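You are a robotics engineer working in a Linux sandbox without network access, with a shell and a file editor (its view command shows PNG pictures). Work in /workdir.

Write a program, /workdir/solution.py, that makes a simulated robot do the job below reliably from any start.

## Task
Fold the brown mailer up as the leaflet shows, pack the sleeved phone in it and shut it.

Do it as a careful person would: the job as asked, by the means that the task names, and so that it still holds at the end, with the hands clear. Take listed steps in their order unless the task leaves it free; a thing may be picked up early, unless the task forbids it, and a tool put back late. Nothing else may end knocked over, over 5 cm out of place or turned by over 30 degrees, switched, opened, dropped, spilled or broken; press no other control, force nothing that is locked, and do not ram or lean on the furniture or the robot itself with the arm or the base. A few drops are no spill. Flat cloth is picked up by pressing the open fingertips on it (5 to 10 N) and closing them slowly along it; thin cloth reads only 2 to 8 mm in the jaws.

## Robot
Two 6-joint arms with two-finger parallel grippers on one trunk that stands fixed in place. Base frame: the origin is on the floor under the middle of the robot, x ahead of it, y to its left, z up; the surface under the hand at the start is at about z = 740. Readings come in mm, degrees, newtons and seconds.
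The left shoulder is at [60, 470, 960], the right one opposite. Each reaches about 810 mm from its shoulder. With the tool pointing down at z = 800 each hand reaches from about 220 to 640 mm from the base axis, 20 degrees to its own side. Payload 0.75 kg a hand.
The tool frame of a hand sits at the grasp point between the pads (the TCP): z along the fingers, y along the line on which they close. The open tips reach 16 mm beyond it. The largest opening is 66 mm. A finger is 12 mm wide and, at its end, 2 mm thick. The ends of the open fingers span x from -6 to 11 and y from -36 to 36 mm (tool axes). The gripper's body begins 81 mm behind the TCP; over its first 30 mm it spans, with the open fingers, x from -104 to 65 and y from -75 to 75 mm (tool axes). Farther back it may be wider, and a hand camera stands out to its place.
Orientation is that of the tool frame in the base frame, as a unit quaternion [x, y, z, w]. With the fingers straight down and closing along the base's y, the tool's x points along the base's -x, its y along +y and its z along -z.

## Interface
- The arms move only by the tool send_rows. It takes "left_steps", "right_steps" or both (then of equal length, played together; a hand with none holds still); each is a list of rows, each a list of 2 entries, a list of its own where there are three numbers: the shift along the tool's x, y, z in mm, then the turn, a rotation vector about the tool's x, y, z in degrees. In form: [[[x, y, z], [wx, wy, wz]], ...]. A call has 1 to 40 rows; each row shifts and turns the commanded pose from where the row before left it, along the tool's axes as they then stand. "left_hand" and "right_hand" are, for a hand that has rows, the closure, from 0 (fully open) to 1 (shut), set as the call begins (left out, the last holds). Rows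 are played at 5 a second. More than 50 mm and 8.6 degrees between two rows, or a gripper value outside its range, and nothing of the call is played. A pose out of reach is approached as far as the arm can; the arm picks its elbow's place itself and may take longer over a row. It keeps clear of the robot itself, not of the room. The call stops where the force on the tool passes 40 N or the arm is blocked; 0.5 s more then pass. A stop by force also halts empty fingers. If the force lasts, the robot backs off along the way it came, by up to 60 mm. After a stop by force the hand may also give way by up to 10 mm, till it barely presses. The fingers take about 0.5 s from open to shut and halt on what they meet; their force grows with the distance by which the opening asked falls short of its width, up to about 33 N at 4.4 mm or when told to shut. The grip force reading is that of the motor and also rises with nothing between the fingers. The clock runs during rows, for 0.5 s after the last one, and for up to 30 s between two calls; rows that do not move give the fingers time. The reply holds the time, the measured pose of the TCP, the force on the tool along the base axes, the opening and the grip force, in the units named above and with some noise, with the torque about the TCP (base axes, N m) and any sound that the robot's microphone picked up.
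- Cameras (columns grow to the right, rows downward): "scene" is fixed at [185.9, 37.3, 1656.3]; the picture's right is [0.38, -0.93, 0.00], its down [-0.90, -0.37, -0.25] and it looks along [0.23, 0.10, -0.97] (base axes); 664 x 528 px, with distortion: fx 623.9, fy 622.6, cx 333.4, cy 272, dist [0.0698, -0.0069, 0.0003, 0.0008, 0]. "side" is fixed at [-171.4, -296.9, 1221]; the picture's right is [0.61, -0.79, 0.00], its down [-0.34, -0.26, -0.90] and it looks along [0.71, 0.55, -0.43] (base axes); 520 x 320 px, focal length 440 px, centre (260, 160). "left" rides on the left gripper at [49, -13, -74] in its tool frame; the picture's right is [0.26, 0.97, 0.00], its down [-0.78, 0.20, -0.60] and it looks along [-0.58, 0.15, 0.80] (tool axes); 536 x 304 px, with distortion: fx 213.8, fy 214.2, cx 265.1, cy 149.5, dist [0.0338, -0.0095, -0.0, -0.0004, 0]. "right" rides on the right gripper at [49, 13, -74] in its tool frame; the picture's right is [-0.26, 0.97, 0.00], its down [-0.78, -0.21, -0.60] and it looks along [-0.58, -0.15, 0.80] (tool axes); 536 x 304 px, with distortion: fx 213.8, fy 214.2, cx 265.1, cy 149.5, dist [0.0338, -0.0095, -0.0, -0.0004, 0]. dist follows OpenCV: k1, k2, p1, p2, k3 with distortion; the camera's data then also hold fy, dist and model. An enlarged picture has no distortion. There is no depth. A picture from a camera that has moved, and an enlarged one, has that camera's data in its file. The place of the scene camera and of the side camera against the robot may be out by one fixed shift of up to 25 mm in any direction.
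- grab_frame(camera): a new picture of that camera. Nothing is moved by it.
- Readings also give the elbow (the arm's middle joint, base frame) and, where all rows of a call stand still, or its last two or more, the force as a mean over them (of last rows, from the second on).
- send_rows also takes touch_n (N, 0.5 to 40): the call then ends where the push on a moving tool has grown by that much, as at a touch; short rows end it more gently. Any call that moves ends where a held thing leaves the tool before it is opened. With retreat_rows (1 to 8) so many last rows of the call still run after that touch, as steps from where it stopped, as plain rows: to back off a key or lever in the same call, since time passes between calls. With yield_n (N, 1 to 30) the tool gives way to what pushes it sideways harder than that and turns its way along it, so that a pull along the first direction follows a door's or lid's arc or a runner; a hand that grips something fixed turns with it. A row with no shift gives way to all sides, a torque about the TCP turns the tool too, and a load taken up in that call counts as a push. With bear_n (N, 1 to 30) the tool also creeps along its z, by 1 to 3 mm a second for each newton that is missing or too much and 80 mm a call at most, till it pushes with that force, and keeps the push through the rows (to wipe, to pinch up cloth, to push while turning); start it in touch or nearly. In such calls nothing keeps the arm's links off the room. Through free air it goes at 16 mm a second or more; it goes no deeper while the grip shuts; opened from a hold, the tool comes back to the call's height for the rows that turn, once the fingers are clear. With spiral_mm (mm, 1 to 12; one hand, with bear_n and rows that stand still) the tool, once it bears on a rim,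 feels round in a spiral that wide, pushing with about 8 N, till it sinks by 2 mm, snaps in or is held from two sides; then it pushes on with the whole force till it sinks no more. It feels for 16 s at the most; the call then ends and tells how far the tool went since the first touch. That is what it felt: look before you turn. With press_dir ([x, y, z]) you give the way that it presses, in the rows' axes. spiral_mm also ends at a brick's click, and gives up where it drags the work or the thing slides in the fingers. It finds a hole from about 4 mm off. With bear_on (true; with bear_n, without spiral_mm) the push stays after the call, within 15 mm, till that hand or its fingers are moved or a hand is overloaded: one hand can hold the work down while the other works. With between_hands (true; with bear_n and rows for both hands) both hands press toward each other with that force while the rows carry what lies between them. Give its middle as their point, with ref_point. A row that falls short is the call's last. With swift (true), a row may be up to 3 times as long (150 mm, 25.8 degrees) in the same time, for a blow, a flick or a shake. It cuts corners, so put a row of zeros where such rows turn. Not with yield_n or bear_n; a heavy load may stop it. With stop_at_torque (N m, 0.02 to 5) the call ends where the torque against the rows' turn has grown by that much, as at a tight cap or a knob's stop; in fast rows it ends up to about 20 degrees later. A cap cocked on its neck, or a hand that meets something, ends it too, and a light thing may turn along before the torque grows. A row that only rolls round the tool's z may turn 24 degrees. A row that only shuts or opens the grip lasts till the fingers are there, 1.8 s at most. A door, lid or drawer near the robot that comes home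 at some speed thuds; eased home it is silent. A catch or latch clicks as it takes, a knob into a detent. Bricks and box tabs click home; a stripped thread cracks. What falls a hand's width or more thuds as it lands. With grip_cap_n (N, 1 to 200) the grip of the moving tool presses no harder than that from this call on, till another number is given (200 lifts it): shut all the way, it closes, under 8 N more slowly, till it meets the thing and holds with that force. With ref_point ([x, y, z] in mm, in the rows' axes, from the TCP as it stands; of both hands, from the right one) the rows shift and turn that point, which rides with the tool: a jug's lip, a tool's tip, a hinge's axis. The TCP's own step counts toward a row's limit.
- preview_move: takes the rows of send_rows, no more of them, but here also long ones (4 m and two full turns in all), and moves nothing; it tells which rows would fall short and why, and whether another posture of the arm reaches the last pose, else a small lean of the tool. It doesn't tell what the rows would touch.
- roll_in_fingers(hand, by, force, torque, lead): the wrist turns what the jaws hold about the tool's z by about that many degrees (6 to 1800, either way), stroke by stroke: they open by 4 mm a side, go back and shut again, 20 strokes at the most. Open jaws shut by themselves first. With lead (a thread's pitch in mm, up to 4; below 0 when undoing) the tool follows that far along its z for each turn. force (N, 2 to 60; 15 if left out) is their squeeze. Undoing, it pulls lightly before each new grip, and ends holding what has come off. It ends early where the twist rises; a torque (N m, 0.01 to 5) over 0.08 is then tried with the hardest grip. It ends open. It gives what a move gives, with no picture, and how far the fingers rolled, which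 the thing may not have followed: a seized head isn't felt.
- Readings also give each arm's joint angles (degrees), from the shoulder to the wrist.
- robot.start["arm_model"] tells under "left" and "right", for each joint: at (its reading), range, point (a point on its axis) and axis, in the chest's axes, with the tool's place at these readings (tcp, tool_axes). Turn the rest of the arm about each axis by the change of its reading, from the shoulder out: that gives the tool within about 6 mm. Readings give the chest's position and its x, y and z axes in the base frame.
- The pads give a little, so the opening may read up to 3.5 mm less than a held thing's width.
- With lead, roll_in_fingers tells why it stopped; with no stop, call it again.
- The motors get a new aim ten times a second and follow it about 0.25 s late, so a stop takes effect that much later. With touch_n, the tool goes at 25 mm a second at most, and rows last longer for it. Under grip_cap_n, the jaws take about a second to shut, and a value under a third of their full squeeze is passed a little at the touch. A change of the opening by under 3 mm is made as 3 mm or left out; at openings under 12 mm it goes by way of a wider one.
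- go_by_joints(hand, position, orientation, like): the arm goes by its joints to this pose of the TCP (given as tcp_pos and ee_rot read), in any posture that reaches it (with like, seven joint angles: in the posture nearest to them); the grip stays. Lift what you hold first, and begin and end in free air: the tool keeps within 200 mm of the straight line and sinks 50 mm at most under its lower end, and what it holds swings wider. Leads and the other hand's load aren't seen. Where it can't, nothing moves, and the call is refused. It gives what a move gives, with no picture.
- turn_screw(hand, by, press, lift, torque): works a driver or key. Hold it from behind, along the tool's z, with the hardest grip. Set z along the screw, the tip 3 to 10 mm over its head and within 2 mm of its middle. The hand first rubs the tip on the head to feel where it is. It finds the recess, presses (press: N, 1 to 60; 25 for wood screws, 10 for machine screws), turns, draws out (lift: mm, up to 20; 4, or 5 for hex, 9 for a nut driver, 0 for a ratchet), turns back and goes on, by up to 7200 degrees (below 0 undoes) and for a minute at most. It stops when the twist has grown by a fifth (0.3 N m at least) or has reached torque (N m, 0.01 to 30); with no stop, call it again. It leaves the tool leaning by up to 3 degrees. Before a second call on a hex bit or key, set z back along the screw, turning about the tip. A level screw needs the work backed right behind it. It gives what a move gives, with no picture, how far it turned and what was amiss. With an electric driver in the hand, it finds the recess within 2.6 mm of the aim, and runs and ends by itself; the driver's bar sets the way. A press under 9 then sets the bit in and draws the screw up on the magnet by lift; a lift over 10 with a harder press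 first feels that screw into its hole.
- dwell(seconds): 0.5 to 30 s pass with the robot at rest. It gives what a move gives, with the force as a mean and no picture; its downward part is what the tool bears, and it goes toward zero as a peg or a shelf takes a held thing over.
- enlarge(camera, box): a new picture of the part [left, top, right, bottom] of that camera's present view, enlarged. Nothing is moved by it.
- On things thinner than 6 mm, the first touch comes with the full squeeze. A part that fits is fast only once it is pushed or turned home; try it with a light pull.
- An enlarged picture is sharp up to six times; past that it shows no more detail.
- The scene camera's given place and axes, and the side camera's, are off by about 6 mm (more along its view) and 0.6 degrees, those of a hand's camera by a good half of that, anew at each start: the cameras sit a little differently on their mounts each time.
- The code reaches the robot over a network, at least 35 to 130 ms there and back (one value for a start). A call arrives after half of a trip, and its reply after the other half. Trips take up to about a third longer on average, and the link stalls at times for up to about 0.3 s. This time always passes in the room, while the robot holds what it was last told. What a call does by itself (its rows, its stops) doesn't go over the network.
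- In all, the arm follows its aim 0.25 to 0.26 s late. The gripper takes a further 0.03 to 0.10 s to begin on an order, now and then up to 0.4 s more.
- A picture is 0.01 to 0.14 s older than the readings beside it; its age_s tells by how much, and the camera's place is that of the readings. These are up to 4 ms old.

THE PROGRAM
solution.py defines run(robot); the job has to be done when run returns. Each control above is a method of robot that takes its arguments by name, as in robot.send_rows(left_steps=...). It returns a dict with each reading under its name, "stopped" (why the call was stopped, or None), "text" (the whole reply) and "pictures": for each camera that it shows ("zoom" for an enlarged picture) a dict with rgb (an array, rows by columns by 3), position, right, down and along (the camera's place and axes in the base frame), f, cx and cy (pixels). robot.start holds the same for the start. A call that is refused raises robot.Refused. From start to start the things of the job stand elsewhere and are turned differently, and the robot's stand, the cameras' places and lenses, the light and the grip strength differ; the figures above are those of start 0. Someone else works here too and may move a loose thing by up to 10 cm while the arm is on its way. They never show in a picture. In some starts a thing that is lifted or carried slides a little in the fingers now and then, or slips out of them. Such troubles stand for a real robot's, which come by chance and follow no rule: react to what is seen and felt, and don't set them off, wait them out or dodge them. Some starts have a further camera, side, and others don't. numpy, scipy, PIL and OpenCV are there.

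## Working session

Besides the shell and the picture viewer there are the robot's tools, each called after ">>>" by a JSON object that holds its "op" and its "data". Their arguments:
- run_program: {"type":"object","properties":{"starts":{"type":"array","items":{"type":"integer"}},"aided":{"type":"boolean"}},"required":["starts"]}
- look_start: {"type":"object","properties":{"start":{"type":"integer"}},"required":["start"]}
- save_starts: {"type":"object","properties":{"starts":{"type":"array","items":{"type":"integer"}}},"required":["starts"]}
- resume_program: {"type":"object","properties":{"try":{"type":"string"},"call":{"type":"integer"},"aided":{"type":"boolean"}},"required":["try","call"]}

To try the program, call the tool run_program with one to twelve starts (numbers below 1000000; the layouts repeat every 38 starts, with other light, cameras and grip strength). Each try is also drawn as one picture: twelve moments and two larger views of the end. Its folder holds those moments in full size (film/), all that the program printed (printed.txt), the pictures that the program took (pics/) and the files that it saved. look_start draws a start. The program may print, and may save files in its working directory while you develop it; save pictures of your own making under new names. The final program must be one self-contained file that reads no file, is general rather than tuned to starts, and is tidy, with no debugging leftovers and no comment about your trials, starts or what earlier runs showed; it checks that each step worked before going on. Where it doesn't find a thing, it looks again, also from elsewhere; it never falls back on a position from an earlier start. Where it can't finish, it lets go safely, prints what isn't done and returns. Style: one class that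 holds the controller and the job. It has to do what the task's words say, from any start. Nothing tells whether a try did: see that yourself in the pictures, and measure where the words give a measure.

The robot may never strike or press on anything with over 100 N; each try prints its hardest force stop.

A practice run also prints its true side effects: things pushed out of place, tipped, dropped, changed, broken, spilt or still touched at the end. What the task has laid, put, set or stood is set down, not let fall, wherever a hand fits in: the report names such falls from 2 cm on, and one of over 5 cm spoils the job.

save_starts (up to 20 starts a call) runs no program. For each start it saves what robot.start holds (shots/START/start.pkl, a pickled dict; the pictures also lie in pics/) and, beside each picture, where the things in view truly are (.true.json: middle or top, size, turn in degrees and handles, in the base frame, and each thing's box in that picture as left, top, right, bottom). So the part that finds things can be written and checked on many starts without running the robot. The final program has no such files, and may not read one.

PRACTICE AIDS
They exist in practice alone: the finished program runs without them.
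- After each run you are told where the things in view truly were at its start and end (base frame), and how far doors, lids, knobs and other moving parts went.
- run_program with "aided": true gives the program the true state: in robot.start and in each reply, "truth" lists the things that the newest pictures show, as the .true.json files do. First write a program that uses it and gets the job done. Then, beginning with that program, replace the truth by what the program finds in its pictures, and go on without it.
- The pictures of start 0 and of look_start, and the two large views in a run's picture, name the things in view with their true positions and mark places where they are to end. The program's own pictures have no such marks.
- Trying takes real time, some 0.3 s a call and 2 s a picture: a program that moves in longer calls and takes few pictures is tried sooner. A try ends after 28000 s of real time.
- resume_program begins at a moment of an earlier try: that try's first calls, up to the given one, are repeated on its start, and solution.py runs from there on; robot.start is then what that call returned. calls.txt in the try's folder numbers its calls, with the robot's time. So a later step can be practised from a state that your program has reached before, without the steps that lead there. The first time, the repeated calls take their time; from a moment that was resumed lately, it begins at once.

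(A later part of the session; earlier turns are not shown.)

```bash
cd /workdir; cat src/a_base.py src/b_vision.py
```

```text
"""Fold the brown mailer, pack the sleeved phone in it and shut it.

Lengths are in mm, angles in degrees and forces in N. The mailer's frame has its
origin under the middle of the base panel, x along its length and y toward the lid.
"""
import itertools
import math
import re
from contextlib import suppress
from types import SimpleNamespace

import cv2
import numpy as np
from scipy.optimize import least_squares
from scipy.spatial.transform import Rotation

inv = np.linalg.inv
norm = np.linalg.norm


# ---------------------------------------------------------------- geometry

def sin(a):
    return np.sin(np.radians(a))


def cos(a):
    return np.cos(np.radians(a))


def wrap(a):
    return (a + 180) % 360 - 180


def rot(x=0., y=0., z=0.):
    """Rotation matrix of a rotation vector."""
    angle = math.sqrt(x * x + y * y + z * z)
    if angle < 1e-9:
        return np.eye(3)
    k = np.array([[0, -z, y], [z, 0, -x], [-y, x, 0]]) / angle
    return np.eye(3) + sin(angle) * k + (1 - cos(angle)) * k @ k


def rotvec(matrix):
    return np.degrees(Rotation.from_matrix(matrix).as_rotvec())


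def pose(position=(0, 0, 0), turn=np.eye(3)):
    result = np.eye(4)
    result[:3, :3], result[:3, 3] = turn, position
    return result


def apply(frame, points):
    return np.asarray(points, float) @ frame[:3, :3].T + frame[:3, 3]


def on_table(x, y, yaw):
    return pose((x, y, TABLE), rot(z=yaw))


def yaw_of(frame):
    return math.degrees(math.atan2(frame[1, 0], frame[0, 0]))


def near(frame, other, mm, degrees):
    return norm(frame[:2, 3] - other[:2, 3]) <= mm and abs(wrap(yaw_of(frame) - yaw_of(other))) <= degrees


def steps(first, last, size):
    """Evenly spaced values after `first` up to `last`, at most `size` apart."""
    return np.linspace(first, last, max(1, math.ceil(abs(last - first) / size)) + 1)[1:]


def between(start, end, mm=8, degrees=3):
    """Poses on the table that lead evenly from one to another, both included."""
    shift, turn = end[:2, 3] - start[:2, 3], wrap(yaw_of(end) - yaw_of(start))
    count = math.ceil(max(1, norm(shift) / mm, abs(turn) / degrees))
    return [on_table(*(start[:2, 3] + shift * t), yaw_of(start) + turn * t) for t in np.linspace(0, 1, count + 1)]


# ---------------------------------------------------------------- the arms

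TABLE = 740.
HANDS = ('left', 'right')
SIDE = {'left': 1, 'right': -1}
OTHER = {'left': 'right', 'right': 'left'}
OPEN = 66.
TIP = np.array([3.5, 0, 16])
JOINT_RANGE = np.array([[-175, 175], [-104, 71], [2, 178], [-175, 175], [11, 126], [-175, 175]])
JOINT_STIFFNESS = np.radians([150, 265, 240, 70, 82, 50])   # N m per degree
# Outer corners of the gripper's rail and cameras, in the tool frame.
GRIPPER = np.array([(x, side * y, z) for x, y, z in ((-35, 75, -81), (25, 75, -81), (-104, 23, -89), (65, 25, -74),
                                                      (22, 45, -64), (30, 30, -200)) for side in (-1, 1)])
STAND = (182, 845)                                          # front and top of the room that the robot's stand takes
LANE = 130                                                  # both arms can work on the mailer so far to the left
ACROSS = np.arange(-400, 600, 2)                            # places across the table, from right to left
SURVEY = ((40, 80, 0), (50, 80, -70), (10, 65, 0), (60, 55, -50), (105, 55, -30), (90, 55, 40), (60, 60, 100))
CAMERA_MOUNT = {'left': pose((48.7, -12.85, -73.7), rot(-31.14, -23.96, 72.43)),
                'right': pose((48.7, 12.85, -73.7), rot(-25.67, -33.37, 100.79))}


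class Trouble(Exception):
    """A move was stopped or cannot be made."""


def links(hand, q):
    """Frames of the six joints and of the tool."""
    s = SIDE[hand]
    frames = [pose((60, 470 * s, 960), rot(z=-s * q[0]))]
    for shift, turn in (((0, 0, 0), rot(y=q[1])), ((59.55, 0, 300), rot(y=q[2] - 90)),
                        ((200, 0, 0), rot(x=-s * q[3])), ((100, 0, 0), rot(y=q[4])),
                        ((100, 0, 0), rot(x=-s * q[5])), ((99.7, 0, 0), rot(y=90))):
        frames.append(frames[-1] @ pose(shift, turn))
    return frames


def tool_pose(hand, q):
    return links(hand, q)[-1]


def joints_for(hand, target):
    """Joint angles for a tool pose, with the wrist bent downward."""
    s = SIDE[hand]
    upper, slant = math.hypot(59.55, 300), math.degrees(math.atan2(59.55, 300))
    wrist = target[:3, 3] - 199.7 * target[:3, 2] - (60, 470 * s, 960)
    out, far = math.hypot(*wrist[:2]), norm(wrist)
    spread = (upper ** 2 + far ** 2 - 300 ** 2) / (2 * upper * far)
    if spread > 1:
        raise Trouble(f'the {hand} hand cannot reach so far')
    up = math.atan2(wrist[2], out) + math.acos(spread)
    q1 = -s * math.degrees(math.atan2(wrist[1], wrist[0]))
    q2 = 90 - math.degrees(up) - slant
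    q3 = 90 - q2 - math.degrees(math.atan2(wrist[2] - upper * math.sin(up), out - upper * math.cos(up)))
    r = (rot(z=-s * q1) @ rot(y=q2 + q3 - 90)).T @ target[:3, :3] @ rot(y=-90)
    return np.array([q1, q2, q3, -s * math.degrees(math.atan2(r[1, 0], -r[2, 0])),
                     math.degrees(math.acos(np.clip(r[0, 0], -1, 1))),
                     -s * math.degrees(math.atan2(r[0, 1], r[0, 2]))])


def leeway(q):
    """Distance of the nearest joint from the end of its range."""
    return min((q - JOINT_RANGE[:, 0]).min(), (JOINT_RANGE[:, 1] - q).min())


def overdrive(hand, q, heading, force, point):
    """How far to command each joint beyond q to beat sag and friction and to push with a force."""
    frames, s = links(hand, q), SIDE[hand]
    elbow, wrist = (math.hypot(*(frames[i][:2, 3] - frames[0][:2, 3])) / 1000 for i in (2, 4))
    sag = np.array([0, .21 + .25 * elbow + 2.3 * wrist, .21 + .37 * (wrist - elbow), 0, .02, 0])
    friction = np.array([.15, .61 + 1.84 * elbow + .2 * wrist, .41, .14, .17, .17])
    contact = apply(frames[-1], point)
    torque = [sign * np.cross(frame[:3, axis], contact - frame[:3, 3]) @ force / 1000
              for frame, axis, sign in zip(frames, (2, 1, 1, 0, 1, 0), (-s, 1, 1, -s, 1, -s))]
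    return heading * friction - sag + torque / JOINT_STIFFNESS


def aim(azimuth, dip, roll=0.):
    """Tool axes with the fingers along an azimuth, dipped below level; at roll 0 the jaws are level."""
    return rot(z=azimuth) @ rot(y=dip - 90) @ np.diag([-1., 1, -1]) @ rot(z=roll)


def upright(hand, position, heading, lean):
    """Tool axes with the fingers down, leant so that they point away from the shoulder."""
    away = np.asarray(position[:2]) - (60, 470 * SIDE[hand])
    away = away * lean / norm(away)
    return rot(away[1], -away[0]) @ aim(heading, 90)


def leaning(x, y, heading):
    """Tool axes with the fingers down and the wrist leant toward x and y by so many degrees."""
    return rot(-y, x) @ aim(heading, 90)


def facing(position, target, roll):
    """Tool pose that has a target in the free half of its camera's picture."""
    x, y, z = np.asarray(target) - position
    return place(position, aim(math.degrees(math.atan2(y, x)), math.degrees(math.atan2(-z, math.hypot(x, y))), roll) @ rot(y=18))


def place(position, axes, point=TIP):
    """Tool pose that brings a point of the tool to a position."""
    return pose(np.asarray(position, float) - axes @ point, axes)


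def fingertip(finger, opening, back=0.):
    """Point on the pad of a finger (+1 or -1 along the tool's y), `back` mm from its end."""
    return np.array([3.5, finger * opening / 2, 16 - back])


def touching(frame, spot, axes, finger=0, opening=0):
    """Tool pose that has one finger, or else the shut fingers, touch a panel's outer face at a spot."""
    halves = (0, finger) if finger else (-1, 1)
    corners = np.array([(x, half * thick, z) for xs, thick, z in (((-6, 6), 2, 0), ((-13.5, 9), 11, -22))
                        for x in xs for half in halves])
    depth = (corners @ axes.T @ frame[:3, 2]).max()
    return place(apply(frame, spot) - depth * frame[:3, 2], axes, fingertip(finger, opening))


def line(start, end, mm, degrees):
    """Tool poses that take the fingertips straight from one pose to another."""
    turn = rotvec(end[:3, :3] @ start[:3, :3].T)
    first, last = apply(start, TIP), apply(end, TIP)
    count = max(1, math.ceil(norm(last - first) / mm), math.ceil(norm(turn) / degrees))
    return [place(first + (last - first) * t, rot(*turn * t) @ start[:3, :3]) for t in steps(0, count, 1) / count]


# ---------------------------------------------------------------- the mailer

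CARD = 2.8
MID = CARD / 2
BLANK_MIDDLE = np.array([0, 43, 0])


def mirrored(half):
    return half + [(-x, y) for x, y in half[::-1] if x]


def die_cut():
    """For each panel: its parent, a point on its crease, the crease's axis and its flat outline."""
    ear = [(90, 56.4), (135.5, 56.6), (139.2, 60.6), (139.2, 81), (114.3, 95.2), (90, 96.8)]
    inner = [(145.1, 51.2), (187.3, 48.3), (187.3, 38.5), (190.1, 36.7), (190.1, 19.5), (187.3, 17.7)]
    wing = [(82, 101.3), (87.7, 102.4), (93.7, 106), (99.6, 112.3), (105.6, 121), (111.5, 132.3),
            (117.5, 145.8), (117.5, 184.5), (82, 196.8)]
    across = lambda half: half + [(x, -y) for x, y in half[::-1]]
    panels = {
        'base': (None, None, None, mirrored([(93.2, -54), (93.2, 54)])),
        'front': ('base', (0, -54), (-1, 0),
                  mirrored([(0, -88.3), (5.4, -89.7), (9.4, -93.6), (10.8, -99), (90, -99), (90, -54)])),
        'back': ('base', (0, 54), (1, 0), mirrored([(90, 54), (90, 99)])),
        'lid': ('back', (0, 99), (1, 0), mirrored([(82, 99), (82, 203.5)])),
        'tuck': ('lid', (0, 203.5), (1, 0),
                 mirrored([(77.2, 203.5), (77.2, 220.5), (75.5, 229), (70.8, 236), (63.6, 240.8), (55.2, 242.5)]))}
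    for hand in HANDS:
        s = -SIDE[hand]
        for name, parent, crease, outline in (
                ('outer', 'base', 93.2, across([(93.2, 54), (98.5, 55.3), (138.2, 55.3)])),
                ('top', f'{hand} outer', 138.2, across([(138.2, 51.2), (145.1, 51.2)])),
                ('inner', f'{hand} top', 145.1, across(inner)),
                ('front ear', 'front', 90, [(x, -y) for x, y in ear]),
                ('back ear', 'back', 90, ear),
                ('wing', 'lid', 82, wing)):
            panels[f'{hand} {name}'] = (parent, (s * crease, 0), (0, -s), [(s * x, y) for x, y in outline])
    return panels


PANELS = die_cut()


def panel_frames(box, angles):
    """Frames that carry each panel from the flat blank to its place."""
    frames = {'base': box}
    for name, (parent, crease, axis, _) in PANELS.items():
        if parent:
            turn = rot(axis[0] * angles.get(name, 0), axis[1] * angles.get(name, 0))
            pivot = np.array([*crease, MID])
            frames[name] = frames[parent] @ pose(pivot - turn @ pivot, turn)
    return frames


def span(lengths, angles):
    """End of a chain of panels, as inward distance from its first crease and height."""
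    slopes = np.cumsum(angles)
    return np.array([-np.dot(lengths, cos(slopes)), MID + np.dot(lengths, sin(slopes))])


# ---------------------------------------------------------------- pictures

# Hues as the logarithms of red and of blue over green.
HUES = {'grey': (0, -.03), 'table': (-.19, -.14), 'card': (.21, -.32), 'paper': (.06, -.15), 'tray': (-.18, .24),
        'sleeve': (.27, -.02), 'phone': (.6, -.08), 'label': (.08, -.6), 'other': (-.5, .55)}
KIND = {name: index for index, name in enumerate(HUES)}
PHONE_KINDS = ('sleeve', 'phone', 'label')


def camera_frame(picture):
    u, _, v = np.linalg.svd(np.c_[picture['right'], picture['down'], picture['along']])
    return pose(picture['position'], u @ v)


def make_view(picture, frame):
    """A picture with its camera, balanced in colour by the table, and what each pixel shows."""
    rgb = cv2.GaussianBlur(picture['rgb'].astype(np.float32), (0, 0), .7) + 4
    hue = np.log(rgb[..., ::2] / rgb[..., 1:2])
    table = (norm(hue - HUES['table'], axis=2) < .13) & (rgb[..., 1] > 40)
    if table.mean() > .02:
        cast = (np.median(hue[table], axis=0) - HUES['table']).astype(np.float32)
        hue -= cast
        rgb[..., ::2] /= np.exp(cast)
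    kinds = np.argmin([((hue - np.float32(known)) ** 2).sum(2) for known in HUES.values()], axis=0).astype(np.uint8)
    bright = np.median(rgb[table, 1]) if table.any() else 120
    kinds[(rgb.max(2) < 25) | (kinds == KIND['paper']) & (rgb[..., 1] < .75 * bright)] = KIND['grey']
    pink = np.isin(kinds, (KIND['sleeve'], KIND['phone']))
    glare = (picture['rgb'][..., 0] > 235) & (kinds != KIND['card'])       # next to pink, this is a washed-out sleeve
    count, patches = cv2.connectedComponents(cv2.dilate(np.uint8(glare | pink), np.ones((3, 3), np.uint8)))
    kinds[glare & (np.bincount(patches[pink], minlength=count) > 30)[patches]] = KIND['sleeve']
    return SimpleNamespace(rgb=rgb, kinds=kinds, bright=bright, frame=frame, centre=np.array([picture['cx'], picture['cy']]) - .5,
                           focal=np.array([picture['f'], picture.get('fy', picture['f'])]),
                           dist=picture.get('dist', np.zeros(5)))


def project(view, points, frame=None):
    """Pixels of points; those that the lens cannot see land far outside the picture."""
    local = apply(inv(view.frame if frame is None else frame), points)
    seen = norm(local[..., :2], axis=-1) < 1.6 * local[..., 2]
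    x, y = np.moveaxis(local[..., :2] / np.where(seen, local[..., 2], 1e9)[..., None], -1, 0)
    k1, k2, p1, p2, k3 = view.dist
    r = x * x + y * y
    bent = np.stack([x * k + 2 * p1 * x * y + p2 * (r + 2 * x * x), y * k + p1 * (r + 2 * y * y) + 2 * p2 * x * y], -1)
    return np.where(seen[..., None], bent * view.focal + view.centre, -1000)


def sample(image, pixels, smooth=True):
    return cv2.remap(image, pixels.astype(np.float32), None, cv2.INTER_LINEAR if smooth else cv2.INTER_NEAREST)


def table_map(view, xs, ys):
    """What a view shows at a grid of places on the table."""
    x, y = np.meshgrid(xs, ys, indexing='ij')
    return sample(view.kinds, project(view, np.stack([x, y, 0 * x + TABLE], -1)), smooth=False)


def worth(kinds):
    """For each kind of pixel, whether it speaks for a thing of some kinds or against it."""
    return np.array([1 if name in kinds else 0 if name in ('grey', 'paper') else -1 for name in HUES], np.float32)


def search(views, solids, kinds, guess, reach, turns, cell):
    """The pose near a guess at which some solids best cover the pixels of their kinds, and how well they do."""
    def shadows(view, turn):
        eye, frame = view.frame[:3, 3], guess @ pose(turn=rot(z=turn))
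        placed = [apply(frame, solid) - eye for solid in solids]
        return [eye[:2] - guess[:2, 3] + p[:, :2] * (TABLE - eye[2]) / p[:, 2:] for p in placed]

    size = math.ceil((max(norm(np.vstack(shadows(view, turn)), axis=1).max()
                          for view in views for turn in turns[::4]) + 20) / cell)
    offsets = np.arange(-size - reach // cell, size + reach // cell + 1) * cell
    maps = [worth(kinds)[table_map(view, guess[0, 3] + offsets, guess[1, 3] + offsets)] for view in views]
    band = cv2.getStructuringElement(cv2.MORPH_ELLIPSE, (2 * (12 // cell) + 1,) * 2)
    best = (-1, guess)
    for turn in turns:
        scores = []
        for view, seen in zip(views, maps):
            cover = np.zeros((2 * size + 1,) * 2, np.float32)
            for shadow in shadows(view, turn):
                cv2.fillConvexPoly(cover, cv2.convexHull(np.int32((shadow[:, ::-1] / cell + size) * 16)), 1, shift=4)
            wide = cv2.dilate(cover, band)
            scores.append(cv2.matchTemplate(seen, 2 * cover - wide, cv2.TM_CCORR) / wide.sum())
        i, j = np.unravel_index(np.argmax(sum(scores)), scores[0].shape)
        total = sum(score[i, j] for score in scores)
        if total > best[0]:
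            best = total, on_table(guess[0, 3] + offsets[size + i], guess[1, 3] + offsets[size + j], yaw_of(guess) + turn)
    return best[1], best[0]


def block(half_x, half_y, bottom, top):
    return np.array([(x, y, z) for x in (-half_x, half_x) for y in (-half_y, half_y) for z in (bottom, top)], float)


TRAY = block(65, 95, 0, 11)
PHONE = block(28, 63, 4, 28)


def mailer_solids(angles):
    frames = panel_frames(np.eye(4), angles)
    return [apply(frames[name], [(x, y, MID) for x, y in panel[3]]) for name, panel in PANELS.items()]


def blank_map():
    """The number of the panel at every half millimetre of the flat blank, 0 beside it."""
    image = np.zeros((760, 880), np.uint8)
    for number, panel in enumerate(PANELS.values(), 1):
        cv2.fillPoly(image, [np.int32((np.array(panel[3]) + BLANK_CORNER) * 32)], number, shift=4)
    return image


def rim_samples():
    """Points along the outlines of the panels: their panel, their place and their outward normal."""
    samples = []
    for index, panel in enumerate(PANELS.values()):
        corners = np.array([(x, y, 0.) for x, y in panel[3]])
        following = np.roll(corners, -1, axis=0)
        up = np.array([0, 0, np.sign(np.cross(corners, following)[:, 2].sum())])
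        for a, b in zip(corners, following):
            count = round(norm(b - a) / 5)
            samples += [(index, a + (b - a) * (i + .5) / count, np.cross(b - a, up) / norm(b - a)) for i in range(count)]
    return [np.array(column) for column in zip(*samples)]


BLANK_CORNER = np.array([220, 120])
BLANK = blank_map()
RIM_PANEL, RIM_POINT, RIM_NORMAL = rim_samples()


def sight(view, box):
    """The camera's frame, turned so that the flat blank best covers the card in its picture."""
    inside = np.uint8(BLANK[::16, ::16] > 0)
    rows, columns = np.nonzero(cv2.dilate(inside, np.ones((5, 5), np.uint8)))
    points = apply(box, np.c_[np.c_[columns, rows] * 8 - BLANK_CORNER, 0 * rows])[None]
    signs, seen = 2. * inside[rows, columns] - 1, worth(('card',))[view.kinds]
    turns = itertools.product(range(-14, 15, 2), range(-14, 15, 2), range(-6, 7, 3))
    return max((view.frame @ pose(turn=rot(*turn)) for turn in turns),
               key=lambda frame: sample(seen, project(view, points, frame), smooth=False)[0] @ signs)


def frame_stack(box, angles):
    return np.array(list(panel_frames(box, angles).values()))


def carried(frames, points):
    return np.einsum('nij,nj->ni', frames[:, :3, :3], points) + frames[:, :3, 3]


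def hit(number, frame, eye, rays, face):
    """How far along each ray from the eye a panel lies; infinite for the rays that pass it."""
    start, ways = (eye - frame[:3, 3]) @ frame[:3, :3], rays @ frame[:3, :3]
    far = (face - start[2]) / (ways[:, 2] + 1e-9)
    x, y = (np.clip((start[i] + BLANK_CORNER[i] + far * ways[:, i]) * 2 + .5, 0, BLANK.shape[1 - i] - 1).astype(int) for i in (0, 1))
    return np.where((BLANK[y, x] == number) & (far > 0), far, np.inf)


def first_hit(frames, eye, rays):
    return np.min([hit(number, frame, eye, rays, face) for number, frame in enumerate(frames, 1) for face in (0, CARD)], axis=0)


def judge(view, middle):
    """A function that tells how badly some panel frames explain a view: by card in the wrong
    place, and by changes of shade within a panel."""
    eye = view.frame[:3, 3]
    grid = np.mgrid[-230:231:5, -230:231:5].reshape(2, -1).T
    points = middle + grid @ np.linalg.svd([middle - eye])[2][1:]
    pixels = project(view, points)[None]
    kinds, red = sample(view.kinds, pixels, smooth=False)[0], sample(view.rgb, pixels)[0, :, 0]
    backdrop = np.isin(kinds, (KIND['grey'], KIND['paper'])) & (red > .55 * view.bright)
    plain = np.isin(kinds, (KIND['card'], KIND['table'], KIND['tray'])) | backdrop
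    rays, card, shade = points[plain] - eye, kinds[plain] == KIND['card'], np.log(red[plain] + 8)
    known = {}

    def cost(frames):
        depths = [np.full(len(rays), 1e9)]
        for number, frame in enumerate(frames, 1):
            if number not in known or (known[number][0] != frame).any():
                known[number] = frame, hit(number, frame, eye, rays, MID)
            depths.append(known[number][1])
        panel = np.argmin(depths, axis=0)
        both = card & (panel > 0)
        means = np.bincount(panel[both], shade[both]) / np.bincount(panel[both]).clip(1)
        return (card != (panel > 0)).sum() + np.minimum(((shade[both] - means[panel[both]]) / .5) ** 2, .7).sum()

    return cost


def bend_to_match(views, box, angles, creases):
    """The pose of the mailer, and the angles of some creases, that explain the views best."""
    judges = [judge(view, apply(box, BLANK_MIDDLE + (0, 0, 40))) for view in views]

    def state(x):
        return box @ pose((x[0], x[1], 0), rot(z=x[2] / 2)), {**angles, **dict(zip(creases, x[3:]))}

    def cost(x):
        frames = frame_stack(*state(x))
        return sum(one(frames) for one in judges) + .05 * abs(x - old).sum()

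    def polish(x):
        least, moves = cost(x), np.eye(len(x))
        moves = np.vstack([moves, moves[3:-1] - moves[4:]])
        for size in (12, 6, 6, 3, 3):
            for move in np.vstack([moves, -moves]) * size:
                while (trial := cost(x + move)) < least:
                    x, least = x + move, trial
        return x

    old = np.array([0, 0, 0] + [angles[name] for name in creases], float)
    lowest = [-45 if name.endswith('ear') else 0 for name in creases]
    grids = [np.linspace(low, 90, (19, 10, 6)[len(creases) - 1]) for low in lowest]
    best = polish(min([old] + [np.r_[0, 0, 0, shape] for shape in itertools.product(*grids)], key=cost))
    for index, low in enumerate(lowest, 3):
        best = min([best] + [np.r_[best[:index], angle, best[index + 1:]] for angle in range(low, 100, 9)], key=cost)
    return state(polish(best))


def contour(view, frame, frames):
    """The edges of the mailer that stand out in a view: for each sample its panel, its place on the
    panel, its pixel, the way out across it, and whether more card lies behind it."""
    eye, own = frame[:3, 3], frames[RIM_PANEL]
    local = np.einsum('nji,nj->ni', own[:, :3, :3], eye - own[:, :3, 3]) - RIM_POINT
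    above = local[:, 2] > MID
    points = RIM_POINT + np.outer(above != ((local * RIM_NORMAL).sum(1) > 0), (0, 0, CARD))
    places = carried(own, points)
    rays, along = places - eye, carried(own, points + np.cross(RIM_NORMAL, (0, 0, 1))) - places
    out = np.cross(rays, along)
    out *= (np.sign((out * (places - carried(own, RIM_POINT - 3 * RIM_NORMAL + (0, 0, MID)))).sum(1)) / norm(out, axis=1))[:, None]
    distance = norm(rays, axis=1)
    gap = np.min([(first_hit(frames, eye, rays + out * mm) - 1) * distance for mm in (1, 4.5)], axis=0)
    pixels = project(view, places, frame)
    tangent = project(view, places + along, frame) - pixels
    across = np.c_[tangent[:, 1], -tangent[:, 0]] / (norm(tangent, axis=1, keepdims=True) + 1e-9)
    across *= np.sign((across * (project(view, places + out, frame) - pixels)).sum(1))[:, None]
    keep = (gap > 5) & (pixels > 3).all(1) & (pixels < np.array(view.kinds.shape[::-1]) - 4).all(1)
    return RIM_PANEL[keep], points[keep], pixels[keep], across[keep], np.isfinite(gap[keep])


def edge_offsets(view, pixels, across, inner, reach):
    """How far across each expected edge the picture has one, in pixels, and how clearly."""
    ticks = np.arange(-reach - 3, reach + 3.1, .5)
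    spots = pixels[:, None] + across[:, None] * ticks[:, None]
    rgb, kinds = sample(view.rgb, spots), sample(view.kinds, spots, smooth=False)
    red, light = rgb[..., 0] - rgb[..., 1], rgb.sum(2)
    level = light[:, 4:-8] + light[:, 8:-4] + 60
    outline = (red[:, 4:-8] - red[:, 8:-4]) / level * 25 * (kinds[:, 12:] == KIND['table'])
    shading = abs(light[:, 4:-8] - light[:, 8:-4]) / level * 6 * (kinds[:, 12:] == KIND['card'])
    strength = np.where(inner[:, None], shading, outline) * (kinds[:, :-12] == KIND['card'])
    ticks, rows = ticks[6:-6], np.arange(len(pixels))
    peak = np.clip(np.argmax(strength / (1 + (ticks / reach) ** 2), axis=1), 1, len(ticks) - 2)
    before, at, after = (strength[rows, peak + i] for i in (-1, 0, 1))
    fine = np.clip((before - after) / np.minimum(before - 2 * at + after, -1e-6), -1, 1) / 4
    open_to_view = np.isin(kinds[:, [0, -1]], (KIND['card'], KIND['table'])).all(1)
    return ticks[peak] + fine, np.clip(2 * at - .3, 0, 1), open_to_view


def fit(views, box, angles, slack, reaches):
    """Move the mailer, its creases and the cameras till the model's edges lie on those in the views. The slack
    tells how far 'box' and 'camera' (mm, degrees) and each named crease may be off. Gives the box,
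    the angles, the cameras' frames and the share of the unhidden outline that was found in place."""
    creases = [name for name in slack if name in PANELS]
    sigma = np.r_[np.array(slack['box'])[[0, 0, 1]], [slack[name] for name in creases],
                  np.tile(np.repeat(slack['camera'], 3), len(views))]

    def state(x):
        moves = x[3 + len(creases):].reshape(-1, 6)
        return (box @ pose((x[0], x[1], 0), rot(z=x[2])),
                {**angles, **{name: angles[name] + change for name, change in zip(creases, x[3:])}},
                [view.frame @ pose(move[:3], rot(*move[3:])) for view, move in zip(views, moves)])

    def misses(x):
        *shape, cameras = state(x)
        frames = frame_stack(*shape)
        return np.concatenate([((project(view, carried(frames[panels], points), camera) - targets) * across).sum(1)
                               for view, camera, (panels, points, targets, across, *_) in zip(views, cameras, edges)])

    x = np.zeros(len(sigma))
    for reach in reaches:
        *shape, cameras = state(x)
        edges = []
        for view, camera in zip(views, cameras):
            panels, points, pixels, across, inner = contour(view, camera, frame_stack(*shape))
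            offsets, clear, shown = edge_offsets(view, pixels, across, inner, reach) if len(panels) else (inner,) * 3
            edges.append((panels, points, pixels + across * offsets[:, None], across, clear, inner, shown & ~inner))
        clear, inner, outline = (np.concatenate([edge[i] for edge in edges]) for i in (4, 5, 6))
        miss = misses(x)
        slopes = np.array([(misses(x + step) - miss) / .01 for step in np.eye(len(x)) * .01]).T
        change = np.zeros(len(x))
        for _ in range(5):
            weights = clear * np.where(inner, .3, 1) / (1 + ((miss + slopes @ change) * 4 / reach) ** 2) / reach
            change = -np.linalg.solve(slopes.T @ (slopes * weights[:, None]) + np.diag(sigma ** -2.),
                                      slopes.T @ (weights * miss) + x / sigma ** 2)
        x += change
    return (*state(x), ((abs(misses(x)) < 1.2) & (clear > .2) & outline).sum() / max(120, outline.sum()))
```

```bash
cd /workdir; cat src/c_motion.py src/d_look.py
```

```text
class MailerJob:
    """The controller of both arms and the job that they do."""

    def __init__(self, robot):
        self.robot = robot
        self.reply = robot.start
        self.zero = {h: np.zeros(6) for h in HANDS}       # true joint angles minus their readings
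        self.mount = dict(CAMERA_MOUNT)
        self.command, self.goal, self.heading, self.force = {}, {}, {}, {}
        self.contact = {h: TIP for h in HANDS}            # the point of each tool that pushes
        self.opening = {h: OPEN for h in HANDS}
        self.gate = {h: None for h in HANDS}              # where a hand at work came in
        for hand in HANDS:
            self.adopt(hand)
        self.scene_frame, self.overview, self.surveys = None, None, []
        self.edge = 270                                   # where the table begins
        self.far = np.full(len(ACROSS), 520)              # how far ahead it is free
        self.box = self.tray = self.tray_place = self.phone = None
        self.angle = dict.fromkeys(PANELS, 0.)
        self.fixed = {'base'}                             # panels that can turn no more
        self.clicks, self.tray_moved = 0, False

    # ------------------------------------------------------------ moving the arms

    def read_pose(self, hand):
        return pose(self.reply[hand + '_tcp_pos'], Rotation.from_quat(self.reply[hand + '_ee_rot']).as_matrix())

    def joints(self, hand):
        return joints_for(hand, self.read_pose(hand)) + self.zero[hand]

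    def where(self, hand):
        """The true pose of a tool."""
        return tool_pose(hand, self.joints(hand))

    def wanted(self, hand):
        return tool_pose(hand, self.goal[hand])

    def holding(self, hand):
        """The command that a stop leaves behind: the one that holds the sagging arm where it is."""
        q = self.joints(hand)
        return tool_pose(hand, q - self.zero[hand] + overdrive(hand, q, 0, np.zeros(3), TIP))

    def adopt(self, hand):
        """Go on from the measured pose."""
        self.command[hand], self.goal[hand] = self.holding(hand), self.joints(hand)
        self.heading[hand], self.force[hand] = np.zeros(6), np.zeros(3)

    def solve(self, hand, target):
        q = joints_for(hand, target)
        if leeway(q) < 0:
            raise Trouble(f'a joint of the {hand} arm would pass its range')
        return q

    def room(self, hand, poses):
        """How far some tool poses keep from the ends of the joints' ranges, the stand and the leaflet."""
        least = np.inf
        for target in poses:
            x, _, z = apply(target, GRIPPER).T
            clear = min(np.maximum(x - STAND[0], z - STAND[1]).min(), (self.far.min() + .5 * (z - TABLE) - x).min())
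            try:
                least = min(least, leeway(joints_for(hand, target)), clear / 2)
            except Trouble:
                return -99
        return least

    def commands(self, hand, path, forces=None):
        """The poses to command for a path of joint angles, pushing with the given forces (base axes)."""
        poses = []
        for q, force in zip(path, forces or [self.force[hand]] * len(path)):
            if abs(q - self.goal[hand]).max() > 60:
                raise Trouble(f'the {hand} wrist would flip')
            self.heading[hand] = np.clip(self.heading[hand] + (q - self.goal[hand]) / .04, -1, 1)
            self.goal[hand], self.force[hand] = q, np.asarray(force, float)
            extra = overdrive(hand, q, self.heading[hand], self.force[hand], self.contact[hand])
            poses.append(tool_pose(hand, q - self.zero[hand] + extra))
        return poses

    def send(self, commands, loaded=False, **options):
        """Play equally long lists of commanded poses for one hand or both. Card that slides
        out of the jaws ends a call; unless the hand is loaded, the move then goes on."""
        todo = [dict(zip(commands, poses)) for poses in zip(*commands.values())]
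        while todo:
            rows, origin = {hand: [] for hand in todo[0]}, []
            for index, poses in enumerate(todo):
                changes = [inv(self.command[hand]) @ poses[hand] for hand in poses]
                parts = max(math.ceil(max(norm(c[:3, 3]) / 49, norm(rotvec(c[:3, :3])) / 8.5, 1)) for c in changes)
                if len(origin) + parts > 40:
                    break
                origin += [index] * parts
                for (hand, target), change in zip(poses.items(), changes):
                    shift, turn = change[:3, 3] / parts, rotvec(change[:3, :3]) / parts
                    rows[hand] += [[(rot(*turn * i).T @ shift).tolist(), turn.tolist()] for i in range(parts)]
                    self.command[hand] = target
            self.reply = self.robot.send_rows(**{hand + '_steps': rows[hand] for hand in rows}, **options)
            self.clicks += str(self.reply.get('heard')).count('click')
            cause = self.reply['stopped'] or next((key for key in self.reply if 'out of reach' in key), None)
            if not cause:
                todo = todo[origin[-1] + 1:]
            elif 'left the tool' in cause and not loaded:
                row = re.search(r'row (\d+)', cause)
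                done = origin[min(int(row[1]), len(origin)) - 1] if row else origin[-1]
                todo = [{**self.command, **poses} for poses in todo[done:]]
                self.command = {hand: self.holding(hand) for hand in HANDS}
            else:
                for hand in HANDS:
                    self.adopt(hand)
                raise Trouble(cause)

    def play(self, hand, path, forces=None, grip=None, **options):
        """Go through joint angles, one a row."""
        if grip is not None:
            options[hand + '_hand'] = 1 - grip / OPEN
            self.opening[hand] = grip
        self.send({hand: self.commands(hand, path, forces)}, **options)

    def follow(self, hand, poses, forces=None, **options):
        """Go through tool poses and let the arm settle at the last."""
        path = [self.solve(hand, target) for target in poses]
        self.play(hand, path + path[-1:], forces and list(forces) + list(forces)[-1:], **options)

    def glide(self, hand, target, mm=25, degrees=7, **options):
        self.follow(hand, line(self.wanted(hand), target, mm, degrees), **options)

    def shift(self, hand, vector, mm=25, **options):
        self.glide(hand, pose(vector) @ self.wanted(hand), mm, **options)

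    def stay(self, hand, rows=4, force=None, **options):
        """Keep the pose while the force changes or the fingers move."""
        before = self.force[hand]
        after = before if force is None else np.array(force, float)
        self.play(hand, [self.goal[hand]] * rows, [before + (after - before) * min(1, (i + 1) / 3) for i in range(rows)], **options)

    def swing(self, hand, target, **options):
        """Go to a pose by the joints, through free air."""
        start, end = self.goal[hand], self.solve(hand, target)
        count = max(1, math.ceil((abs(end - start) / (6, 6, 6, 10, 8, 12)).max()))
        path = [start + (end - start) * t for t in steps(0, count, 1) / count] + [end]
        self.play(hand, path, [np.zeros(3)] * len(path), **options)

    def jump(self, hand, target):
        """Go to a pose by the robot's own joint move, which also sets the command anew."""
        q = self.solve(hand, target)
        command = tool_pose(hand, q - self.zero[hand])
        self.reply = self.robot.go_by_joints(
            hand=hand, position=command[:3, 3].tolist(),
            orientation=Rotation.from_matrix(command[:3, :3]).as_quat().tolist(),
            like=np.insert(q - self.zero[hand], 2, 0).tolist())
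        self.adopt(hand)
        self.command[hand], self.goal[hand] = command, q

    def wait(self, seconds):
        self.reply = self.robot.dwell(seconds=seconds)

    def rest_pose(self, hand):
        return facing(np.array([240., 300 * SIDE[hand], 950]), (365, 0, 780), 0)

    def enter(self, hand, target, opening, out=120, up=80):
        """Come to a pose near the work from above and from the hand's own side."""
        self.gate[hand] = gate = pose((0, out * SIDE[hand], up)) @ target
        self.swing(hand, gate, grip=opening)
        self.glide(hand, target)
        if self.gate[OTHER[hand]] is None:
            self.check_still()

    def leave(self, hand, up=0):
        """Lift off the work, go out the way the hand came in, and rest."""
        if up:
            self.stay(hand, 3, force=(0, 0, 0))
            self.shift(hand, (0, 0, up), 12)
        if self.gate[hand] is not None:
            self.glide(hand, self.gate[hand])
            self.gate[hand] = None
        self.contact[hand] = TIP
        self.swing(hand, self.rest_pose(hand), grip=OPEN)
        self.jump(hand, self.rest_pose(hand))

    def withdraw(self):
        """Let go, draw both hands back along their fingers and rest them."""
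        for hand in sorted(HANDS, key=lambda hand: -self.where(hand)[2, 3]):
            self.gate[hand] = None
            if norm(self.where(hand)[:3, 3] - self.rest_pose(hand)[:3, 3]) < 25:
                continue
            try:
                self.goal[hand] = self.joints(hand)
                self.stay(hand, force=(0, 0, 0), grip=min(OPEN, self.reply[hand + '_opening'] + 12), grip_cap_n=200)
                self.shift(hand, -50 * self.wanted(hand)[:3, 2], 10)
                self.shift(hand, (0, 90 * SIDE[hand], 70))
            except (Trouble, self.robot.Refused) as trouble:
                print(f'drawing the {hand} hand back: {trouble}')
            with suppress(self.robot.Refused):
                self.jump(hand, self.rest_pose(hand))
            self.contact[hand] = TIP

    def press(self, hand, target, force):
        """Set the fingertips down where a pose has them touch, and bear on that surface."""
        self.glide(hand, pose((0, 0, 6)) @ target, 10)
        self.glide(hand, pose((0, 0, -2)) @ target, 2)
        for _ in range(3):
            self.goal[hand] = self.joints(hand)
            self.stay(hand, force=(0, 0, -force))
            if self.reply[hand + '_ft_force'][2] > force + 2:
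                break

    # ------------------------------------------------------------ looking

    def take(self, name, reply, key):
        """A view from a picture of a camera, with the camera where it truly is."""
        picture = reply['pictures'][key]
        view = make_view(picture, camera_frame(picture))
        if name in HANDS:
            view.readings = joints_for(name, view.frame @ inv(CAMERA_MOUNT[name]))
            view.frame = tool_pose(name, view.readings + self.zero[name]) @ self.mount[name]
        elif self.scene_frame is not None:
            view.frame = self.scene_frame
        return view

    def view(self, name):
        view = self.take(name, self.robot.grab_frame(camera=name), name)
        if name == 'scene':
            self.overview = view
        return view

    def close_view(self, hand, point, half_width):
        """An enlarged view of the surroundings of a point."""
        picture = self.robot.start['pictures'][hand]
        x, y, depth = apply(inv(self.where(hand) @ self.mount[hand]), point)
        size = np.array(picture['rgb'].shape[1::-1])
        half = np.minimum(picture['f'] * half_width / depth * np.array([1, .8]), size / 2)
        middle = np.clip(np.array([picture['cx'], picture['cy']]) + picture['f'] * np.array([x, y]) / depth, half, size - half)
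        return self.take(hand, self.robot.enlarge(camera=hand, box=np.r_[middle - half, middle + half].astype(int).tolist()), 'zoom')

    def find_blank(self):
        """Find the flat blank anywhere on the table: from above, else with the hands' cameras."""
        for name in ('scene',) + HANDS:
            view = self.view(name)
            box, quality = search([view], mailer_solids({}), ('card',), on_table(380, 60, 0), 360, np.arange(0, 360, 4), 6)
            if quality > .35:
                self.box, *_, share = fit([view], box, self.angle, {'box': (20, 5), 'camera': (.1, .01)}, (8, 4, 2, 2))
                if share > .35:
                    return view
        raise Trouble('the blank was not found')

    def survey(self):
        """Photograph the flat blank from many postures, and learn from that where the arms and cameras truly are."""
        for _ in range(3):
            self.find_blank()
            before, shots = self.box, []
            centre = apply(before, BLANK_MIDDLE)
            for hand in HANDS:
                s = SIDE[hand]
                anchor = np.array([np.clip(centre[0], 330, 390), s * np.clip(s * centre[1], 30, 230), TABLE])
                for azimuth, dip, roll in SURVEY:
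                    spot = anchor - aim(-s * azimuth, dip)[:, 2] * (140 + .4 * norm(anchor - centre))
                    target = facing(spot, centre, s * roll)
                    if self.room(hand, [target]) > 3:
                        self.swing(hand, target)
                        self.stay(hand, 1)
                        shots += self.locate_camera(hand)
                self.leave(hand)
            scene = self.find_blank()
            if norm(self.box[:3, 3] - before[:3, 3]) < 3 and min(sum(shot[0] == h for shot in shots) for h in HANDS) >= 3:
                self.surveys.append((before, shots))
                self.adjust(scene)
                return
        raise Trouble('the cameras could not be matched to the blank')

    def locate_camera(self, hand):
        """The joint readings of a hand and the frame of its camera over the blank, if it sees enough."""
        view = self.view(hand)
        view.frame = sight(view, self.box)
        _, _, (frame,), share = fit([view], self.box, self.angle, {'box': (.01, .01), 'camera': (20, 6)}, (16, 8, 4, 2, 2, 2))
        self.note('shot', hand, share)
        return [(hand, view.readings, inv(self.box) @ frame)] if share > .75 else []

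    def adjust(self, scene):
        """Solve for the zeros of the joints, the mounts of the cameras and the places of the surveyed blanks."""
        def unpack(x):
            zeros = dict(zip(HANDS, (x[:6], x[12:18])))
            mounts = {hand: CAMERA_MOUNT[hand] @ pose(m[:3], rot(*m[3:])) for hand, m in zip(HANDS, (x[6:12], x[18:24]))}
            return zeros, mounts, [box @ pose((a, b, 0), rot(z=c)) for (box, _), (a, b, c) in zip(self.surveys, x[24:].reshape(-1, 3))]

        def misses(x):
            zeros, mounts, boxes = unpack(x)
            rows = [.4 * x / sigma]
            for box, (_, shots) in zip(boxes, self.surveys):
                for hand, q, frame in shots:
                    seen, expected = box @ frame, tool_pose(hand, q + zeros[hand]) @ mounts[hand]
                    rows += [apply(seen - expected, (0, 0, 110)), 2 * rotvec(seen[:3, :3] @ expected[:3, :3].T)]
            return np.concatenate(rows)

        sigma = np.array(([.5, .7, .7, 2, 2, 2] + [2.5] * 3 + [.3] * 3) * 2 + [30, 30, 5] * len(self.surveys))
        result = least_squares(misses, np.zeros(len(sigma)), loss='soft_l1', f_scale=1.5, x_scale=sigma)
        self.note('adjust', result.fun[len(sigma):].std(), result.x)
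        zeros, self.mount, boxes = unpack(result.x)
        for hand in HANDS:
            self.goal[hand] = self.goal[hand] + zeros[hand] - self.zero[hand]
        self.zero = zeros
        scene.frame = camera_frame(self.robot.start['pictures']['scene'])
        seen, *_ = fit([scene], search([scene], mailer_solids({}), ('card',), boxes[-1], 90, np.arange(-4, 5), 3)[0],
                       self.angle, {'box': (20, 5), 'camera': (.1, .01)}, (6, 3, 2))
        scene.frame = boxes[-1] @ inv(seen) @ scene.frame
        self.box, _, (self.scene_frame,), _ = fit([scene], boxes[-1], self.angle, {'box': (.01, .01), 'camera': (15, .6)}, (3, 2, 2))

    def find_limits(self):
        """Learn where the table begins, and where the leaflet stands on it."""
        view, xs = self.view('scene'), np.arange(420, 760, 2)
        nearby = table_map(view, range(160, 320, 4), range(-260, 460, 4))
        self.edge = 160 + 4 * np.argmax((nearby == KIND['table']).sum(1) > 25)
        paper = np.uint8(table_map(view, xs, ACROSS) == KIND['paper'])
        for x, y, _ in apply(self.box, RIM_POINT):          # the blurred rim of the card has the hue of paper
            cv2.circle(paper, (round((y - ACROSS[0]) / 2), round((x - xs[0]) / 2)), 4, 0, -1)
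        paper = cv2.morphologyEx(paper, cv2.MORPH_OPEN, np.ones((3, 3), np.uint8))
        count, labels, stats, _ = cv2.connectedComponentsWithStats(cv2.dilate(paper, np.ones((9, 9), np.uint8)))
        taken = np.zeros_like(paper)
        taken[-1] = 1
        for label in range(1, count):
            if stats[label, cv2.CC_STAT_AREA] > 2400:
                cv2.fillConvexPoly(taken, cv2.convexHull(cv2.findNonZero(paper & (labels == label))), 1)
        self.far = xs[cv2.dilate(taken, np.ones((1, 13), np.uint8)).argmax(0)]

    def find_thing(self, name, solids, kinds, height):
        """Find a thing on the table: from above, else with the right hand's camera from
        several places. Given a height, the hand then measures its place from there."""
        for y in (None, -330, -200, -60, 100):
            view = self.view('scene') if y is None else self.view_down((380, y), 240)
            found, quality = search([view], solids, kinds, on_table(380, -150, 0), 360, np.arange(0, 180, 6), 6)
            if quality > .3 and height:
                view = self.view_down(found[:2, 3], height)
                found, quality = search([view], solids, kinds, found, 80, np.arange(-90, 90, 4), 4)
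            self.note(name, found[:2, 3], yaw_of(found), quality)
            if quality > .3:
                return search([view], solids, kinds, found, 6, np.arange(-4, 5), 1)[0]
        raise Trouble(f'the {name} was not found')

    def view_down(self, spot, height):
        """A view from the right hand, held over a spot on the table."""
        x, y = spot
        above = np.array([np.clip(x - 35, 270, 410), min(y, -110), TABLE + height])
        self.swing('right', facing(above, (x, y, TABLE), 0), grip=OPEN)
        self.stay('right', 2)
        view = self.view('right')
        self.leave('right')
        return view

    def find_tray(self):
        self.tray = self.find_thing('tray', [TRAY], ('tray',) + PHONE_KINDS, 230)

    def find_phone(self, height=None):
        self.phone = self.find_thing('phone', [PHONE], PHONE_KINDS, height)

    def look(self, *creases):
        """Find the mailer's place and the angles of its creases anew; the named ones may have turned far."""
        free = [hand for hand in HANDS if self.gate[hand] is None]
        shapes = [self.angle] + [{**self.angle, name: angle} for name in creases[:1] for angle in (45, 88)]
        for camera, reach, turn in [('scene', 0, 0), ('scene', 132, 40), ('scene', 320, 180)] + [(hand, 320, 180) for hand in free]:
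            box, first = self.box, self.view(camera)
            if reach:
                box, _ = max((search([first], mailer_solids(shape), ('card',), box, reach, np.arange(-turn, turn + 1, 4), 4)
                              for shape in shapes), key=lambda found: found[1])
            views = [first] + [self.close_view(hand, apply(box, (0, 40, 50)), 230) for hand in free]
            box, angles = bend_to_match(views, box, self.angle, creases)
            frames = panel_frames(box, angles)
            slack = {name: 10 if name in creases else .5 if frames[name][2, 2] > .998 else 3 for name in PANELS if name not in self.fixed}
            box, angles, _, share = fit(views, box, angles, {**slack, 'box': (8, 4), 'camera': (1, .25)}, (8, 5, 3, 2, 2))
            self.share = share
            if share > (.75 if reach else .85):
                self.box, self.angle = box, angles
                return
        raise Trouble('the mailer was not found')

    def check_still(self):
        """Make sure that nothing has been moved since the last look from above."""
        before, now = self.overview, self.view('scene')
        things = np.isin(before.kinds, [KIND[name] for name in ('card', 'tray') + PHONE_KINDS])
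        bare = np.isin(now.kinds, (KIND['table'], KIND['tray'])) & (now.kinds != before.kinds) & (now.rgb[..., 1] > .6 * now.bright)
        count = cv2.erode(np.uint8(things & bare), np.ones((4, 4), np.uint8)).sum()
        self.still = count
        if count > 80:
            raise Trouble('something was moved meanwhile')
```

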